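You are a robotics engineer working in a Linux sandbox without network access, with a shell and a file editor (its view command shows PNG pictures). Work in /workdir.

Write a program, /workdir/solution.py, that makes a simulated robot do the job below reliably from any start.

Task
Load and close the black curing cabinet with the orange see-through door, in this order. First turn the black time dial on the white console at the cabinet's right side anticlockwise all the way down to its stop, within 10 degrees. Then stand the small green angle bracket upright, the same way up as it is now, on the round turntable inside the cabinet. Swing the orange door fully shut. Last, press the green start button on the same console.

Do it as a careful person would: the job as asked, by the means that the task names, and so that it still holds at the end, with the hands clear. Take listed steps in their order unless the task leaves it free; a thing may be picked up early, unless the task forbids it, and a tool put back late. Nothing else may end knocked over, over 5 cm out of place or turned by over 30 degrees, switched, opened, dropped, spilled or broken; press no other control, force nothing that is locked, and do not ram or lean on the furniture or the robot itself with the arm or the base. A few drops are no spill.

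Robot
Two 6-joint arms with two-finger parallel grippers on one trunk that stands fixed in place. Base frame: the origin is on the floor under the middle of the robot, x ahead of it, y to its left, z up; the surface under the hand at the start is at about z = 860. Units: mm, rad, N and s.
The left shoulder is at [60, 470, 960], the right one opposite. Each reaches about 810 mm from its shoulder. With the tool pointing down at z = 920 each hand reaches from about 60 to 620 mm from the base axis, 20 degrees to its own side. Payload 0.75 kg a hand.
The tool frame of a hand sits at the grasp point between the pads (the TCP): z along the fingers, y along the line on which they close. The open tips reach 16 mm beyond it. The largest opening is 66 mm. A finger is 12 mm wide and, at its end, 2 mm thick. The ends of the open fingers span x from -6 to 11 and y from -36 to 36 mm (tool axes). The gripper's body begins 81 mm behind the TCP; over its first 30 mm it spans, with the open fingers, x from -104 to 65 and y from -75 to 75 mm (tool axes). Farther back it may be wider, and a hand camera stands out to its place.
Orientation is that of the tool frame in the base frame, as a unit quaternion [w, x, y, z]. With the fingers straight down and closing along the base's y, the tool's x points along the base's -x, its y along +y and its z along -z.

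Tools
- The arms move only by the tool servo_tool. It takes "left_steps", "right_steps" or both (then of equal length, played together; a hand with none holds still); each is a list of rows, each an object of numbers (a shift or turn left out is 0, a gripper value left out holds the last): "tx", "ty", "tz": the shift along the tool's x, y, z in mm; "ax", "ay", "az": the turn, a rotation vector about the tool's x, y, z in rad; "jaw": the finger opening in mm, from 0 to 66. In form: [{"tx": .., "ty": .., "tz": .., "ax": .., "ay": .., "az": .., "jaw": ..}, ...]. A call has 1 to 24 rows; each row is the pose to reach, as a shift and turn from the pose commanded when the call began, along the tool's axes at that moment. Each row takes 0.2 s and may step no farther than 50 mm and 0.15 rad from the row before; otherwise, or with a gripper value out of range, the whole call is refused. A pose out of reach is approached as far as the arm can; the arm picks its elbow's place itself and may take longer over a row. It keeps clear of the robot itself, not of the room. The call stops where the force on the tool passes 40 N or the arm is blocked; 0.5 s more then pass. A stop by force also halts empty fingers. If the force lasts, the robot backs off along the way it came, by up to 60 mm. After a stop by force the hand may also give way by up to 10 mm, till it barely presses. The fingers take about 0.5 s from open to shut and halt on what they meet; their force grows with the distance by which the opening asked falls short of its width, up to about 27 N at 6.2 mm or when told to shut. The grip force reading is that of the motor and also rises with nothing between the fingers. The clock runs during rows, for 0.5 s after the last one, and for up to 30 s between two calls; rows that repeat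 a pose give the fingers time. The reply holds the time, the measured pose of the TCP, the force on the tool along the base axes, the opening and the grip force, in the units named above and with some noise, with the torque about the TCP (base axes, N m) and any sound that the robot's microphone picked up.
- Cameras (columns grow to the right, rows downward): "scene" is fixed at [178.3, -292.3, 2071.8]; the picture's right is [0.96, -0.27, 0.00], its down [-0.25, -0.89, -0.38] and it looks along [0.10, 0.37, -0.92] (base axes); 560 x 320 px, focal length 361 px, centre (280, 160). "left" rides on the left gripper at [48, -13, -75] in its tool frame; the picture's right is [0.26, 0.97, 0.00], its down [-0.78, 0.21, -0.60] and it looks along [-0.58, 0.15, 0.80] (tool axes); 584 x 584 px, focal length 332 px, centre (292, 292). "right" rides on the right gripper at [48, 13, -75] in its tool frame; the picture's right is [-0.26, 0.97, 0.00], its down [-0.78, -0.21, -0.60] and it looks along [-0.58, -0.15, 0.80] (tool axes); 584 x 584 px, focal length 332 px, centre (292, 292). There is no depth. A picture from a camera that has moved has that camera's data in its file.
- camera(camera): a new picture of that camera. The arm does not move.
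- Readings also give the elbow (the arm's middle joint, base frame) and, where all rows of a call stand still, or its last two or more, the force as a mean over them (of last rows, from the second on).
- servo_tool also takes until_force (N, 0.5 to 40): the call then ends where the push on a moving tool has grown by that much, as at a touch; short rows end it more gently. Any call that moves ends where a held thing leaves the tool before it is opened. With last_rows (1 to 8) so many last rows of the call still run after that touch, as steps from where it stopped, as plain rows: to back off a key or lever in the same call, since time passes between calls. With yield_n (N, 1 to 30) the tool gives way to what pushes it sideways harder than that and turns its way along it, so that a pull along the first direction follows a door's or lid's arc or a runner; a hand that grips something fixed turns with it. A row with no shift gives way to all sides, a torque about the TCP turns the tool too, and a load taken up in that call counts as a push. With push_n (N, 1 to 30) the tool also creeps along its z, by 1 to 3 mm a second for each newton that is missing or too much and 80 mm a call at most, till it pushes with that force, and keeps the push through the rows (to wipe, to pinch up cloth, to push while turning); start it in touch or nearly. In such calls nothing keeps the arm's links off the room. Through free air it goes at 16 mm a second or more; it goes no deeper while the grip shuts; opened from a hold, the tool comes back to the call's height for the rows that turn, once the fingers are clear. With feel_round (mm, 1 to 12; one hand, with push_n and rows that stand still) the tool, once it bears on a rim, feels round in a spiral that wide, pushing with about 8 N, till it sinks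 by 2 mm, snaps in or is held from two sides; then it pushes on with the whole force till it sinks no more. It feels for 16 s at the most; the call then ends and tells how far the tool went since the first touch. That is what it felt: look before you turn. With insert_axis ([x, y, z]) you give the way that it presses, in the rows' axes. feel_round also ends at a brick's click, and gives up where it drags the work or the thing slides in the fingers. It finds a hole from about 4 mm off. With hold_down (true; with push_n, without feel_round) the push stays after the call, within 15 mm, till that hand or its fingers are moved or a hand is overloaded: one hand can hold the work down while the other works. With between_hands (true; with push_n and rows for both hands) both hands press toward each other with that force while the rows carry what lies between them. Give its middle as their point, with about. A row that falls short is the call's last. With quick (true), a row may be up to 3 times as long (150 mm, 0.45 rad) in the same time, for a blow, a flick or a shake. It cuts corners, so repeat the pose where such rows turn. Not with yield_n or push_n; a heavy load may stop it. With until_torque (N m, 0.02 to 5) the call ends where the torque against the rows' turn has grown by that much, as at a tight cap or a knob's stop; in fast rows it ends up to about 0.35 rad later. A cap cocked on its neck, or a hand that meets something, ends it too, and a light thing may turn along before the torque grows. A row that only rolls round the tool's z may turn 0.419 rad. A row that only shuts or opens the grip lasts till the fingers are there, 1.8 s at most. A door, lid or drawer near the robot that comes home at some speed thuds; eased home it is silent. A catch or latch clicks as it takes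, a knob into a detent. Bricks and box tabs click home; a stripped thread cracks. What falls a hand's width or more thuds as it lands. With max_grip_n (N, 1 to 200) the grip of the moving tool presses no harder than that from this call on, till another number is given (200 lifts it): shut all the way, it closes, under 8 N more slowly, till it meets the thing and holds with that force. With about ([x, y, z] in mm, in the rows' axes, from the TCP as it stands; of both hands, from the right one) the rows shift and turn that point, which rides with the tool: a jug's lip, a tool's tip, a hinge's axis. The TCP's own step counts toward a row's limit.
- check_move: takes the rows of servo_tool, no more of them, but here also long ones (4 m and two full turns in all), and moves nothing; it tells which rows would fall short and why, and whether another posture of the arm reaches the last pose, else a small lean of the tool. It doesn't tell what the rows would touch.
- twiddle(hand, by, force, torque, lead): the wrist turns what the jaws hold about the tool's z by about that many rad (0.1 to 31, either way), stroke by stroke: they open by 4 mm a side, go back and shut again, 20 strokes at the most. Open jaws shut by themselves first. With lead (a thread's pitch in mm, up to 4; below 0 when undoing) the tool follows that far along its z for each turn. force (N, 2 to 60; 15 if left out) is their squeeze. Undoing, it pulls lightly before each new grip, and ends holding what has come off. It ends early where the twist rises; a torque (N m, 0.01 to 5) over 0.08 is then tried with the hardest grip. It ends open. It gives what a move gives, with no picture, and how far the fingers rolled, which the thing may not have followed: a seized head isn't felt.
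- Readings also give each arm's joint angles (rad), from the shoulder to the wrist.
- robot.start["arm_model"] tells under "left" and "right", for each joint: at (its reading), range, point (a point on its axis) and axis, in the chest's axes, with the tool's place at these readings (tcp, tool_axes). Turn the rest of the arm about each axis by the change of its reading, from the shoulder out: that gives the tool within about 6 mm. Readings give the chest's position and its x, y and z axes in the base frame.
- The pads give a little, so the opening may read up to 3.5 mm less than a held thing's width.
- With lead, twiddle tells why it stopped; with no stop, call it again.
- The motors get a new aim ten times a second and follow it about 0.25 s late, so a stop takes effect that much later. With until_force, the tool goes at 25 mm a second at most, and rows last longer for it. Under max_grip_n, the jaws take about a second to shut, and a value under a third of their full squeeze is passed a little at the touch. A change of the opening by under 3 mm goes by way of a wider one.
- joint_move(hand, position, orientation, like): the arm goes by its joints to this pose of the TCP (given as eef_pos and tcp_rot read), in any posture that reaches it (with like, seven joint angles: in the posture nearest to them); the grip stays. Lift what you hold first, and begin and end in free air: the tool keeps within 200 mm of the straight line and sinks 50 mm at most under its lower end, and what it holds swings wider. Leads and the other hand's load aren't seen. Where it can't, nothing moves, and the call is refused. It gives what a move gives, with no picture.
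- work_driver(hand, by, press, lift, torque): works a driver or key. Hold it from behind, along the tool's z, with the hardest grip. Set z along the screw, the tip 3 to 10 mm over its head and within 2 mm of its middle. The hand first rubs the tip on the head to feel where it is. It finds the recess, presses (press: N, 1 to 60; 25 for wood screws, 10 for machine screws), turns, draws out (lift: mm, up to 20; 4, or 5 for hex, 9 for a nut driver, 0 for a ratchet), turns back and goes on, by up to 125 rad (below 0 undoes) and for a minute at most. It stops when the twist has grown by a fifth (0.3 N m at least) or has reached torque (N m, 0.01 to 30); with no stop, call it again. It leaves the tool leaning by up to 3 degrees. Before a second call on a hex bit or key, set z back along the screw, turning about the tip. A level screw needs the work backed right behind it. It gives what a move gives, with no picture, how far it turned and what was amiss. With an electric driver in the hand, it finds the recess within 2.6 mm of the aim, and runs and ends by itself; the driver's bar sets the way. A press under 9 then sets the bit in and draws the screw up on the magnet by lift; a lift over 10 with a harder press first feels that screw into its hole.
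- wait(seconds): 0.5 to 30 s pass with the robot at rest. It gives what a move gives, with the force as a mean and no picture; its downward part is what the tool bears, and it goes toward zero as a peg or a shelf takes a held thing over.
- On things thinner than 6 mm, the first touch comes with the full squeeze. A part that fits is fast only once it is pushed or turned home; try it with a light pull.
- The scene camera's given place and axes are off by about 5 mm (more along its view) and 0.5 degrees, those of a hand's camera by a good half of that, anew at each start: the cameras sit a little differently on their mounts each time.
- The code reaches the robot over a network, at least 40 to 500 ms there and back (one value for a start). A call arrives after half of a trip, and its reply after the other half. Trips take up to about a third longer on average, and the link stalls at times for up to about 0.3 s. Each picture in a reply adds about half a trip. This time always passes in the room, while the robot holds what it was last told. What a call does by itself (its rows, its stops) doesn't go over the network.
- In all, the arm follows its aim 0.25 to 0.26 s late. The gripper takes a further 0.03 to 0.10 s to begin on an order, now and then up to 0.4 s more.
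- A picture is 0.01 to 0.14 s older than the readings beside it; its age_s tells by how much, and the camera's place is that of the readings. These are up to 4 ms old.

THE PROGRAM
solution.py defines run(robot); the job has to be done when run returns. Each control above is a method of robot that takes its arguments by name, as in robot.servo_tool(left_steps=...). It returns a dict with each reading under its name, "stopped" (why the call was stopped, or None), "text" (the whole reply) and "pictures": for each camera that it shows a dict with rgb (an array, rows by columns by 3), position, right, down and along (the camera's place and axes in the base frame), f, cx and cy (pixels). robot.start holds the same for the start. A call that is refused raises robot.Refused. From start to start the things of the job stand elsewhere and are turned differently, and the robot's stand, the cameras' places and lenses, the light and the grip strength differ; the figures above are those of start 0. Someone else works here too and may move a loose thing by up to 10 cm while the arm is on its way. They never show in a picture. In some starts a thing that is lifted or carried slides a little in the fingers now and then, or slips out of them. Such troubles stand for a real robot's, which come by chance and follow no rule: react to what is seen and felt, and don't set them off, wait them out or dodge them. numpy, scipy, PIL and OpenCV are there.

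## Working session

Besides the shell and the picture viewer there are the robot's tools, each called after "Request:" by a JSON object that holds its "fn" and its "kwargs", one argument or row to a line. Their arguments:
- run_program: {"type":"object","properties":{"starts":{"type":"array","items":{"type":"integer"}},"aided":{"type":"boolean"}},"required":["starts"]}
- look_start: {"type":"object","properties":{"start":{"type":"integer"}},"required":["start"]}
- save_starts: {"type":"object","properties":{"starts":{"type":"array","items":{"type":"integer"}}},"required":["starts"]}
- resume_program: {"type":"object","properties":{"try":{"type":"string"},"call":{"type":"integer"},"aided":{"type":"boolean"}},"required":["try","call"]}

Start 0 reads:
clock: 0.0
left_eef_pos: [268.4, 231.0, 1155.2]
left_tcp_rot: [-0.003, -0.002, 1.0, 0.003]
left_ft_force: [-0.8, 0.1, -0.5]
left_moment: [0.03, 0.01, 0.01]
left_grip_width: 65.6
left_gripper_force: 0.0
left_joint angles: [0.853, -0.089, 0.0, 1.353, 0.002, 1.885, 0.859]
left_elbow: [82.7, 444.5, 1264.4]
right_eef_pos: [381.6, -644.0, 1098.7]
right_tcp_rot: [-0.016, 0.001, 1.0, 0.009]
right_ft_force: [1.6, 0.1, 1.2]
right_moment: [0.03, 0.02, 0.03]
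right_grip_width: 65.8
right_gripper_force: 0.0
right_joint angles: [-0.496, 0.056, 0.0, 1.375, 0.0, 1.749, -0.496]
right_elbow: [126.3, -506.7, 1256.8]
chest position: [0.0, 0.1, 959.8]
chest axes: [[1.0, 0.0, 0.0], [0.0, 1.0, 0.0], [0.0, 0.0, 1.0]]
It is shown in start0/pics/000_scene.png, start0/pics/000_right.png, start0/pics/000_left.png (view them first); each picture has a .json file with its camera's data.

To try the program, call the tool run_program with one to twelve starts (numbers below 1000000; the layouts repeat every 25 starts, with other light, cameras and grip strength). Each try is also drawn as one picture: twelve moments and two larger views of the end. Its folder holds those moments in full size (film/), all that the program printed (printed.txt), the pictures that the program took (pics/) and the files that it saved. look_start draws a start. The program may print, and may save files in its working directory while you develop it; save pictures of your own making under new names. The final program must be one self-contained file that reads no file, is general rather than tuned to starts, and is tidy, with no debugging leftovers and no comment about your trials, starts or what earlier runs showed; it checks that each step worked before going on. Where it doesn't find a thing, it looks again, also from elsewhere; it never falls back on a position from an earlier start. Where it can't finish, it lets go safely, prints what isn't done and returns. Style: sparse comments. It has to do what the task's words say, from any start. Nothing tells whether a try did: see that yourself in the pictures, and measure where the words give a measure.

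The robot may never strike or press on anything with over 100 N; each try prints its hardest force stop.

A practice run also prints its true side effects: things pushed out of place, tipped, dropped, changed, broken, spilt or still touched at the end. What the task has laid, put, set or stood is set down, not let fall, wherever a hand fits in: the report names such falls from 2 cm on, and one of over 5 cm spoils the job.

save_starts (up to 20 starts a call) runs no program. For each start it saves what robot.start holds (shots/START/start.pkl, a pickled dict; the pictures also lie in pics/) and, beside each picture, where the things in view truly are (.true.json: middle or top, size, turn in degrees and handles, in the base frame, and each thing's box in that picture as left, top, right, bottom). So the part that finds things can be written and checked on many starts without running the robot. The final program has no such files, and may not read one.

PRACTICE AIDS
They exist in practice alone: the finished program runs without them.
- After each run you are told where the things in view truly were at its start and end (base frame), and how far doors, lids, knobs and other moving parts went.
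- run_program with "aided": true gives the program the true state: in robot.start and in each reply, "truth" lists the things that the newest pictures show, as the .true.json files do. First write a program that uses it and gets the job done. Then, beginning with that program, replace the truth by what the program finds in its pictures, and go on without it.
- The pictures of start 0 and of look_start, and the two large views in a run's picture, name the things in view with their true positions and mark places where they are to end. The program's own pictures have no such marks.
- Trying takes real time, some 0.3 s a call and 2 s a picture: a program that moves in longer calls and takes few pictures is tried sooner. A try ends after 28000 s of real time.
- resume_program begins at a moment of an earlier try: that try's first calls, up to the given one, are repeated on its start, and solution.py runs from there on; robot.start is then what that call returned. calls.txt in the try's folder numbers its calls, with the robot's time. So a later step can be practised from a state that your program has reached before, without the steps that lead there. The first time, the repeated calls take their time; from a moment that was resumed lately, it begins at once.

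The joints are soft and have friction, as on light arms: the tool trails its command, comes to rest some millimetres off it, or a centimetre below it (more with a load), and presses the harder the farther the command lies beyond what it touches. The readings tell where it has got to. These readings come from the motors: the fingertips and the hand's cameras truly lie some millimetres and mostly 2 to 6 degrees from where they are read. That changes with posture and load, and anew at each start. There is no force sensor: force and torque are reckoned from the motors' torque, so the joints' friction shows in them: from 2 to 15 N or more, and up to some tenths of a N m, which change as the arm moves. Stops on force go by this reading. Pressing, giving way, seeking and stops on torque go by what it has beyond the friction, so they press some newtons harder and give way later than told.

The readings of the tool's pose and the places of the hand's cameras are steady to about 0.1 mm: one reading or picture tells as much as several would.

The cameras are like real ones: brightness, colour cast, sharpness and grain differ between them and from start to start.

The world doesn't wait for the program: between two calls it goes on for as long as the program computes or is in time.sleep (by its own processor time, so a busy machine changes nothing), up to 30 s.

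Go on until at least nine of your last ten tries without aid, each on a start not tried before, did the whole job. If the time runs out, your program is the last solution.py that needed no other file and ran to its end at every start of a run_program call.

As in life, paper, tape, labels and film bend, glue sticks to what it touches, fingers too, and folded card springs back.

```bash
cd /workdir; ls -laR . | head -50; for f in start0/pics/*.json; do echo $f; cat $f; echo; done; nproc; free -g; python3 -V
```

```text
.:
total 16
drwxr-xr-x  4 agent agent 4096 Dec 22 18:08 .
drwxr-xr-x 22 root  root  4096 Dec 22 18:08 ..
drwxr-xr-x  2 agent agent 4096 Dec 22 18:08 pics
drwxr-xr-x  3 agent agent 4096 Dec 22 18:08 start0

./pics:
total 8
drwxr-xr-x 2 agent agent 4096 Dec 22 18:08 .
drwxr-xr-x 4 agent agent 4096 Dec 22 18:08 ..

./start0:
total 12
drwxr-xr-x 3 agent agent 4096 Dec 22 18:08 .
drwxr-xr-x 4 agent agent 4096 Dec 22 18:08 ..
drwxr-xr-x 2 agent agent 4096 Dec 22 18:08 pics

./start0/pics:
total 1208
drwxr-xr-x 2 agent agent   4096 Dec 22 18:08 .
drwxr-xr-x 3 agent agent   4096 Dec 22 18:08 ..
-rw-r--r-- 1 agent agent    196 Jan  1  1970 000_left.json
-rw-r--r-- 1 agent agent 460708 Jan  1  1970 000_left.png
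-rw-r--r-- 1 agent agent    195 Jan  1  1970 000_right.json
-rw-r--r-- 1 agent agent 448985 Jan  1  1970 000_right.png
-rw-r--r-- 1 agent agent    196 Jan  1  1970 000_scene.json
-rw-r--r-- 1 agent agent 299166 Jan  1  1970 000_scene.png
start0/pics/000_left.json
{"position": [221.0, 217.9, 1229.3], "right": [-0.2595, 0.9657, 0.0052], "down": [0.7768, 0.2056, 0.5953], "along": [0.5739, 0.1585, -0.8034], "f": 332.2, "cx": 292.0, "cy": 292.0, "age_s": 0.022}
start0/pics/000_right.json
{"position": [335.4, -632.7, 1175.0], "right": [0.2596, 0.9657, 0.01], "down": [0.7914, -0.2186, 0.5708], "along": [0.5534, -0.1402, -0.821], "f": 332.2, "cx": 292.0, "cy": 292.0, "age_s": 0.027}
start0/pics/000_scene.json
{"position": [178.3, -292.3, 2071.8], "right": [0.9632, -0.2687, 0.0], "down": [-0.2483, -0.8901, -0.3823], "along": [0.1027, 0.3682, -0.924], "f": 360.9, "cx": 280.0, "cy": 160.0, "age_s": 0.075}
2
               total        used        free      shared  buff/cache   available
Mem:               3           0           3           0           0           3
Swap:              0           0           0
Python 3.13.15
```

View /workdir/start0/pics/000_scene.png

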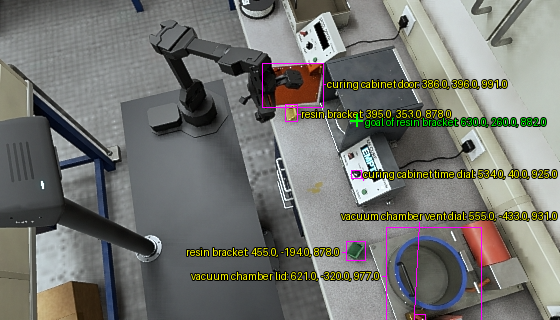

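View /workdir/start0/pics/000_right.png

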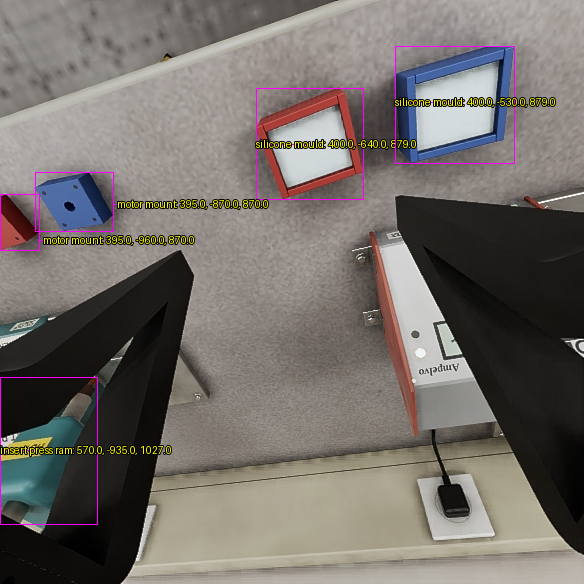

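View /workdir/start0/pics/000_left.png

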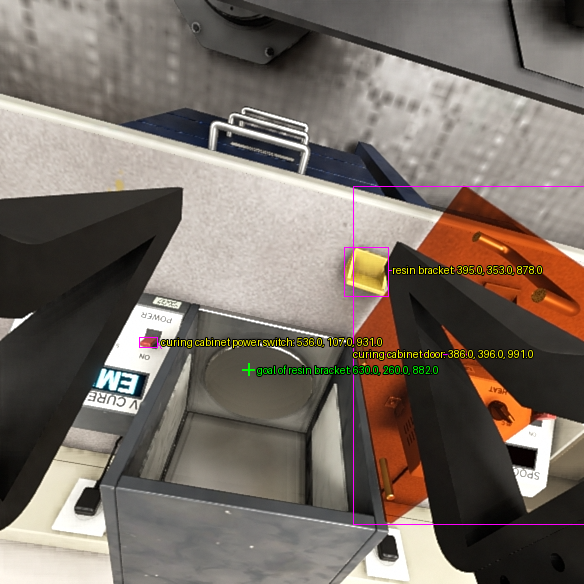

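Request:
{"fn": "save_starts", "kwargs": {
  "starts": [0,1,2,3,4,5,6,7,8,9,10,11,12,13,14,15,16,17,18,19]
}}

```text
shots/0: start.pkl, pics/000_scene.true.json, pics/000_right.true.json, pics/000_left.true.json
shots/1: start.pkl, pics/000_scene.true.json, pics/000_right.true.json, pics/000_left.true.json
shots/2: start.pkl, pics/000_scene.true.json, pics/000_right.true.json, pics/000_left.true.json
shots/3: start.pkl, pics/000_scene.true.json, pics/000_right.true.json, pics/000_left.true.json
shots/4: start.pkl, pics/000_scene.true.json, pics/000_right.true.json, pics/000_left.true.json
shots/5: start.pkl, pics/000_scene.true.json, pics/000_right.true.json, pics/000_left.true.json
shots/6: start.pkl, pics/000_scene.true.json, pics/000_right.true.json, pics/000_left.true.json
shots/7: start.pkl, pics/000_scene.true.json, pics/000_right.true.json, pics/000_left.true.json
shots/8: start.pkl, pics/000_scene.true.json, pics/000_right.true.json, pics/000_left.true.json
shots/9: start.pkl, pics/000_scene.true.json, pics/000_right.true.json, pics/000_left.true.json
shots/10: start.pkl, pics/000_scene.true.json, pics/000_right.true.json, pics/000_left.true.json
shots/11: start.pkl, pics/000_scene.true.json, pics/000_right.true.json, pics/000_left.true.json
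shots/12: start.pkl, pics/000_scene.true.json, pics/000_right.true.json, pics/000_left.true.json
shots/13: start.pkl, pics/000_scene.true.json, pics/000_right.true.json, pics/000_left.true.json
shots/14: start.pkl, pics/000_scene.true.json, pics/000_right.true.json, pics/000_left.true.json
shots/15: start.pkl, pics/000_scene.true.json, pics/000_right.true.json, pics/000_left.true.json
shots/16: start.pkl, pics/000_scene.true.json, pics/000_right.true.json, pics/000_left.true.json
shots/17: start.pkl, pics/000_scene.true.json, pics/000_right.true.json, pics/000_left.true.json
shots/18: start.pkl, pics/000_scene.true.json, pics/000_right.true.json, pics/000_left.true.json
shots/19: start.pkl, pics/000_scene.true.json, pics/000_right.true.json, pics/000_left.true.json
```

Request:
{"fn": "look_start", "kwargs": {
  "start": 1
}}

```text
clock: 0.0
left_eef_pos: [288.3, 34.8, 1108.5]
left_tcp_rot: [-0.004, 0.001, 1.0, 0.005]
left_ft_force: [2.6, -5.1, 4.0]
left_moment: [0.18, 0.11, 0.0]
left_grip_width: 66.1
left_gripper_force: 0.0
left_joint angles: [1.087, 0.695, 0.0, 0.332, 0.003, 2.129, 1.086]
left_elbow: [172.0, 258.0, 1153.3]
right_eef_pos: [306.0, -284.5, 1111.6]
right_tcp_rot: [-0.004, -0.001, 1.0, -0.001]
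right_ft_force: [0.6, 0.5, -0.7]
right_moment: [-0.02, 0.05, 0.05]
right_grip_width: 66.0
right_gripper_force: 0.1
right_joint angles: [0.642, -0.154, 0.0, 1.571, 0.003, 1.731, 0.641]
right_elbow: [68.6, -464.2, 1268.7]
chest position: [-0.1, 0.0, 960.0]
chest axes: [[1.0, 0.0, 0.0], [0.0, 1.0, 0.0], [0.0, 0.0, 1.0]]
pictures: runs/002_start1/pics/000_scene.png, runs/002_start1/pics/000_right.png, runs/002_start1/pics/000_left.png
```

```bash
cd /workdir; ls -R shots/0; cat shots/0/pics/000_scene.true.json; echo; cat shots/0/pics/000_left.true.json; python3 -c "
import pickle
d=pickle.load(open('shots/0/start.pkl','rb'))
for k,v in d.items():
    if k=='pictures':
        for c,p in v.items(): print(c,{a:(b if a!='rgb' else b.shape) for a,b in p.items()})
    else: print(k,repr(v))
"; pip list 2>/dev/null
```

```text
shots/0:
pics
start.pkl

shots/0/pics:
000_left.json
000_left.png
000_left.true.json
000_right.json
000_right.png
000_right.true.json
000_scene.json
000_scene.png
000_scene.true.json
{"time_s": 0.0, "things": [{"name": "curing cabinet time dial", "centre": [534.0, 40.0, 925.0], "handles": [[529.0, 40.0, 929.0]], "moves": "turns", "axis": [0.74, 0.0, -0.67], "pivot": [542.0, 40.0, 918.0], "now": 100.0, "shut_open": [0.0, 100.0], "box": [351, 170, 361, 178]}, {"name": "resin bracket", "centre": [455.0, -194.0, 878.0], "size": [50.0, 36.0, 36.0], "yaw": -143.0, "tilt": 0, "foot_top_z": [860.0, 896.0], "box": [346, 241, 365, 260]}, {"name": "curing cabinet turntable plate", "top": [630.0, 260.0, 882.0], "size": [120.0, 120.0], "yaw": -90.0}, {"name": "curing cabinet door", "centre": [386.0, 396.0, 991.0], "handles": [[309.0, 449.0, 991.0]], "moves": "turns", "axis": [0.0, 0.0, -1.0], "pivot": [506.0, 378.0, 860.0], "now": 100.0, "shut_open": [0.0, 105.0], "box":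 [262, 63, 323, 107]}, {"name": "silicone mould", "centre": [400.0, -640.0, 879.0], "size": [70.0, 60.0, 38.0], "yaw": -85.0, "tilt": 0, "foot_top_z": [860.0, 898.0]}, {"name": "silicone mould", "centre": [400.0, -530.0, 879.0], "size": [70.0, 60.0, 38.0], "yaw": -90.0, "tilt": 0, "foot_top_z": [860.0, 898.0]}, {"name": "motor mount", "centre": [395.0, -870.0, 870.0], "size": [44.0, 44.0, 20.0], "yaw": -94.0, "tilt": 0, "foot_top_z": [860.0, 880.0]}, {"name": "vacuum chamber vent dial", "centre": [555.0, -433.0, 931.0], "handles": [[555.0, -433.0, 937.0]], "moves": "turns", "axis": [0.0, 0.0, -1.0], "pivot": [555.0, -433.0, 920.0], "now": 90.0, "shut_open": [0.0, 90.0], "box": [414, 314, 425, 320]}, {"name": "resin bracket", "centre": [395.0, 353.0, 878.0], "size": [50.0, 36.0, 36.0], "yaw": -95.0, "tilt": 0, "foot_top_z": [860.0, 896.0], "box": [285, 104, 297, 121]}, {"name": "insert press ram", "centre": [570.0, -935.0, 1027.0], "moves": "slides", "axis": [0.0, 0.0, -1.0], "now": 0.0, "shut_open": [0.0, 46.0]}, {"name": "curing cabinet power switch", "centre": [536.0, 107.0, 931.0], "handles": [[533.0, 107.0, 936.0]], "moves": "turns", "axis": [0.0, 1.0, 0.0], "pivot": [542.0, 107.0, 918.0], "now": 44.0, "shut_open": [0.0, 44.0]}, {"name": "motor mount", "centre": [395.0, -960.0, 870.0], "size": [44.0, 44.0, 20.0], "yaw": -88.0, "tilt": 0, "foot_top_z": [860.0, 880.0]}, {"name": "vacuum chamber lid", "centre": [621.0, -320.0, 977.0], "handles": [[539.0, -320.0, 1013.0]], "moves": "turns", "axis": [0.0, 1.0, 0.0], "pivot": [734.0, -190.0, 975.0], "now": -0.0, "shut_open": [0.0, 92.0], "box": [386, 227, 481, 320]}]}
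{"time_s": 0.0, "things": [{"name": "curing cabinet time dial", "centre": [534.0, 40.0, 925.0], "handles": [[529.0, 40.0, 929.0]], "moves": "turns", "axis": [0.74, 0.0, -0.67], "pivot": [542.0, 40.0, 918.0], "now": 100.0, "shut_open": [0.0, 100.0]}, {"name": "resin bracket", "centre": [455.0, -194.0, 878.0], "size": [50.0, 36.0, 36.0], "yaw": -143.0, "tilt": 0, "foot_top_z": [860.0, 896.0]}, {"name": "curing cabinet turntable plate", "top": [630.0, 260.0, 882.0], "size": [120.0, 120.0], "yaw": -90.0}, {"name": "curing cabinet door", "centre": [386.0, 396.0, 991.0], "handles": [[309.0, 449.0, 991.0]], "moves": "turns", "axis": [0.0, 0.0, -1.0], "pivot": [506.0, 378.0, 860.0], "now": 100.0, "shut_open": [0.0, 105.0], "box": [353, 186, 584, 524]}, {"name": "silicone mould", "centre": [400.0, -640.0, 879.0], "size": [70.0, 60.0, 38.0], "yaw": -85.0, "tilt": 0, "foot_top_z": [860.0, 898.0]}, {"name": "silicone mould", "centre": [400.0, -530.0, 879.0], "size": [70.0, 60.0, 38.0], "yaw": -90.0, "tilt": 0, "foot_top_z": [860.0, 898.0]}, {"name": "motor mount", "centre": [395.0, -870.0, 870.0], "size": [44.0, 44.0, 20.0], "yaw": -94.0, "tilt": 0, "foot_top_z": [860.0, 880.0]}, {"name": "vacuum chamber vent dial", "centre": [555.0, -433.0, 931.0], "handles": [[555.0, -433.0, 937.0]], "moves": "turns", "axis": [0.0, 0.0, -1.0], "pivot": [555.0, -433.0, 920.0], "now": 90.0, "shut_open": [0.0, 90.0]}, {"name": "resin bracket", "centre": [395.0, 353.0, 878.0], "size": [50.0, 36.0, 36.0], "yaw": -95.0, "tilt": 0, "foot_top_z": [860.0, 896.0], "box": [344, 247, 388, 296]}, {"name": "insert press ram", "centre": [570.0, -935.0, 1027.0], "moves": "slides", "axis": [0.0, 0.0, -1.0], "now": 0.0, "shut_open": [0.0, 46.0]}, {"name": "curing cabinet power switch", "centre": [536.0, 107.0, 931.0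], "handles": [[533.0, 107.0, 936.0]], "moves": "turns", "axis": [0.0, 1.0, 0.0], "pivot": [542.0, 107.0, 918.0], "now": 44.0, "shut_open": [0.0, 44.0], "box": [139, 337, 157, 347]}, {"name": "motor mount", "centre": [395.0, -960.0, 870.0], "size": [44.0, 44.0, 20.0], "yaw": -88.0, "tilt": 0, "foot_top_z": [860.0, 880.0]}, {"name": "vacuum chamber lid", "centre": [621.0, -320.0, 977.0], "handles": [[539.0, -320.0, 1013.0]], "moves": "turns", "axis": [0.0, 1.0, 0.0], "pivot": [734.0, -190.0, 975.0], "now": -0.0, "shut_open": [0.0, 92.0]}]}stopped None
text 'clock: 0.0\nleft_eef_pos: [268.4, 231.0, 1155.2]\nleft_tcp_rot: [-0.003, -0.002, 1.0, 0.003]\nleft_ft_force: [-0.8, 0.1, -0.5]\nleft_moment: [0.03, 0.01, 0.01]\nleft_grip_width: 65.6\nleft_gripper_force: 0.0\nleft_joint angles: [0.853, -0.089, 0.0, 1.353, 0.002, 1.885, 0.859]\nleft_elbow: [82.7, 444.5, 1264.4]\nright_eef_pos: [381.6, -644.0, 1098.7]\nright_tcp_rot: [-0.016, 0.001, 1.0, 0.009]\nright_ft_force: [1.6, 0.1, 1.2]\nright_moment: [0.03, 0.02, 0.03]\nright_grip_width: 65.8\nright_gripper_force: 0.0\nright_joint angles: [-0.496, 0.056, 0.0, 1.375, 0.0, 1.749, -0.496]\nright_elbow: [126.3, -506.7, 1256.8]\nchest position: [0.0, 0.1, 959.8]\nchest axes: [[1.0, 0.0, 0.0], [0.0, 1.0, 0.0], [0.0, 0.0, 1.0]]'
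clock 0.0
left_eef_pos [268.4, 231.0, 1155.2]
left_tcp_rot [-0.003, -0.002, 1.0, 0.003]
left_ft_force [-0.8, 0.1, -0.5]
left_moment [0.03, 0.01, 0.01]
left_grip_width 65.6
left_gripper_force 0.0
left_joint angles [0.853, -0.089, 0.0, 1.353, 0.002, 1.885, 0.859]
left_elbow [82.7, 444.5, 1264.4]
right_eef_pos [381.6, -644.0, 1098.7]
right_tcp_rot [-0.016, 0.001, 1.0, 0.009]
right_ft_force [1.6, 0.1, 1.2]
right_moment [0.03, 0.02, 0.03]
right_grip_width 65.8
right_gripper_force 0.0
right_joint angles [-0.496, 0.056, 0.0, 1.375, 0.0, 1.749, -0.496]
right_elbow [126.3, -506.7, 1256.8]
chest position [0.0, 0.1, 959.8]
chest axes [[1.0, 0.0, 0.0], [0.0, 1.0, 0.0], [0.0, 0.0, 1.0]]
scene {'position': array([ 178.3, -292.3, 2071.8]), 'right': array([ 0.9632, -0.2687,  0.    ]), 'down': array([-0.2483, -0.8901, -0.3823]), 'along': array([ 0.1027,  0.3682, -0.924 ]), 'f': 360.9, 'cx': 280.0, 'cy': 160.0, 'age_s': 0.075, 'rgb': (320, 560, 3)}
right {'position': array([ 335.4, -632.7, 1175. ]), 'right': array([0.2596, 0.9657, 0.01  ]), 'down': array([ 0.7914, -0.2186,  0.5708]), 'along': array([ 0.5534, -0.1402, -0.821 ]), 'f': 332.2, 'cx': 292.0, 'cy': 292.0, 'age_s': 0.027, 'rgb': (584, 584, 3)}
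left {'position': array([ 221. ,  217.9, 1229.3]), 'right': array([-0.2595,  0.9657,  0.0052]), 'down': array([0.7768, 0.2056, 0.5953]), 'along': array([ 0.5739,  0.1585, -0.8034]), 'f': 332.2, 'cx': 292.0, 'cy': 292.0, 'age_s': 0.022, 'rgb': (584, 584, 3)}
arm_model {'left': {'at': [0.85259, -0.08901, 0.0, 1.35298, 0.00244, 1.8853, 0.85818], 'range': [[-3.05433, 3.05433], [-1.81514, 1.22173], [0.0, 0.0], [0.03491, 3.10669], [-3.05433, 3.05433], [-1.8326, 2.19911], [-3.05433, 3.05433]], 'point': [[60.0, 470.0, -48.0], [60.0, 470.0, 0.0], [60.0, 470.0, 0.0], [81.5, 445.4, 304.1], [207.0, 301.8, 364.5], [269.7, 230.1, 394.7], [269.0, 230.5, 290.0]], 'axis': [[0.0, 0.0, -1.0], [0.753, 0.658, 0.0], [0.0, 0.0, 0.0], [0.753, 0.658, 0.0], [-0.6273, 0.7178, -0.302], [0.7535, 0.6575, -0.0023], [0.0068, -0.0044, 1.0]], 'slides': [False, False, False, False, False, False, False], 'tcp': [268.4, 230.9, 195.0], 'tool_axes': [[-1.0, -0.0056, 0.006], [-0.0056, 1.0, 0.0044], [-0.006, 0.0044, -1.0]]}, 'right': {'at': [-0.49637, 0.05515, 0.0, 1.37462, 0.00052, 1.74847, -0.4955], 'range': [[-3.05433, 3.05433], [-1.81514, 1.22173], [0.0, 0.0], [0.03491, 3.10669], [-3.05433, 3.05433], [-1.8326, 2.19911], [-3.05433, 3.05433]], 'point': [[60.0, -470.0, -48.1], [60.0, -470.0, 0.0], [60.0, -470.0, 0.0], [126.8, -506.2, 296.3], [300.9, -600.5, 324.4], [388.0, -647.7, 338.4], [384.6, -645.8, 233.8]], 'axis': [[0.0, 0.0, 1.0], [0.4763, 0.8793, 0.0], [0.0, 0.0, 0.0], [0.4763, 0.8793, 0.0], [0.8706, -0.4715, 0.1406], [0.4762, 0.8793, 0.0004], [-0.0319, 0.0178, -0.9993]], 'slides': [False, False, False, False, False, False, False], 'tcp': [381.7, -644.1, 138.8], 'tool_axes': [[-0.9995, 0.0013, 0.0312], [0.0019, 0.9998, 0.0177], [-0.0311, 0.0178, -0.9994]]}}
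```

View /workdir/runs/002_start1/pics/000_scene.png

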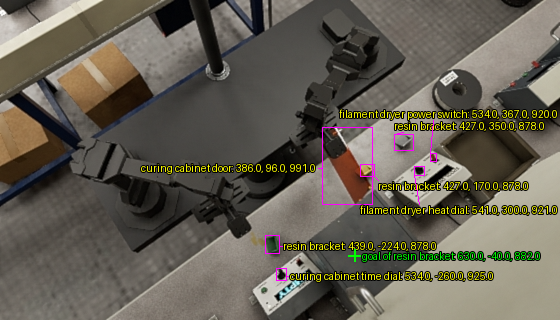

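View /workdir/runs/002_start1/pics/000_left.png

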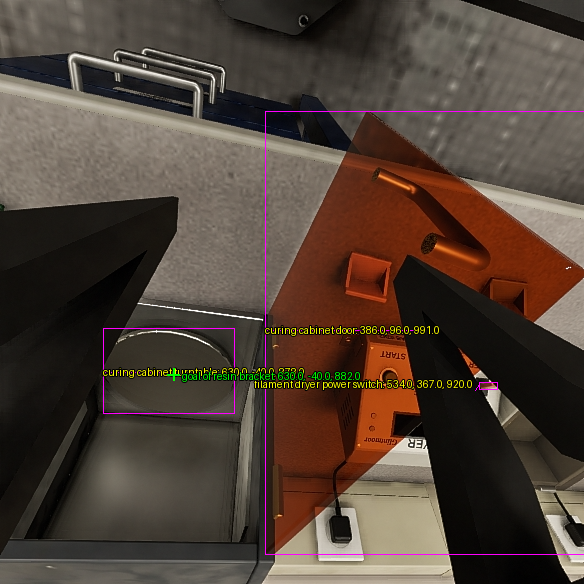

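Request:
{"fn": "save_starts", "kwargs": {
  "starts": [20,21,22,23,24,25,26,27,28,29,30,31,32,33,34,35,36,37,38,39]
}}

```text
shots/20: start.pkl, pics/000_scene.true.json, pics/000_right.true.json, pics/000_left.true.json
shots/21: start.pkl, pics/000_scene.true.json, pics/000_right.true.json, pics/000_left.true.json
shots/22: start.pkl, pics/000_scene.true.json, pics/000_right.true.json, pics/000_left.true.json
shots/23: start.pkl, pics/000_scene.true.json, pics/000_right.true.json, pics/000_left.true.json
shots/24: start.pkl, pics/000_scene.true.json, pics/000_right.true.json, pics/000_left.true.json
shots/25: start.pkl, pics/000_scene.true.json, pics/000_right.true.json, pics/000_left.true.json
shots/26: start.pkl, pics/000_scene.true.json, pics/000_right.true.json, pics/000_left.true.json
shots/27: start.pkl, pics/000_scene.true.json, pics/000_right.true.json, pics/000_left.true.json
shots/28: start.pkl, pics/000_scene.true.json, pics/000_right.true.json, pics/000_left.true.json
shots/29: start.pkl, pics/000_scene.true.json, pics/000_right.true.json, pics/000_left.true.json
shots/30: start.pkl, pics/000_scene.true.json, pics/000_right.true.json, pics/000_left.true.json
shots/31: start.pkl, pics/000_scene.true.json, pics/000_right.true.json, pics/000_left.true.json
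shots/32: start.pkl, pics/000_scene.true.json, pics/000_right.true.json, pics/000_left.true.json
shots/33: start.pkl, pics/000_scene.true.json, pics/000_right.true.json, pics/000_left.true.json
shots/34: start.pkl, pics/000_scene.true.json, pics/000_right.true.json, pics/000_left.true.json
shots/35: start.pkl, pics/000_scene.true.json, pics/000_right.true.json, pics/000_left.true.json
shots/36: start.pkl, pics/000_scene.true.json, pics/000_right.true.json, pics/000_left.true.json
shots/37: start.pkl, pics/000_scene.true.json, pics/000_right.true.json, pics/000_left.true.json
shots/38: start.pkl, pics/000_scene.true.json, pics/000_right.true.json, pics/000_left.true.json
shots/39: start.pkl, pics/000_scene.true.json, pics/000_right.true.json, pics/000_left.true.json
```

```bash
cd /workdir; cat > /tmp/stat.py <<'E'
import json,pickle,sys,numpy as np
for s in range(40):
    d=pickle.load(open(f'shots/{s}/start.pkl','rb'))
    T={}
    th=[]
    for c in ['scene','left','right']:
        for t in json.load(open(f'shots/{s}/pics/000_{c}.true.json'))['things']:
            k=(t['name'],tuple(t.get('centre',t.get('top'))))
            if k not in T: T[k]=t
    print('==',s,'L',d['left_eef_pos'],'R',d['right_eef_pos'],'cam',d['scene']['position'],d['scene']['f'], d['left']['f'], d['chest position'])
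    if s>=27: continue
    for k,t in T.items():
        if 'curing' in k[0] or 'bracket' in k[0]:
            print('   ',k[0][-16:],k[1],*[t.get(x) for x in ['yaw','pivot','now','axis','handles'] if x in t])
E
python3 /tmp/stat.py
```

```text
Traceback (most recent call last):
  File "/tmp/stat.py", line 10, in <module>
    print('==',s,'L',d['left_eef_pos'],'R',d['right_eef_pos'],'cam',d['scene']['position'],d['scene']['f'], d['left']['f'], d['chest position'])
                                                                    ~^^^^^^^^^
KeyError: 'scene'
```

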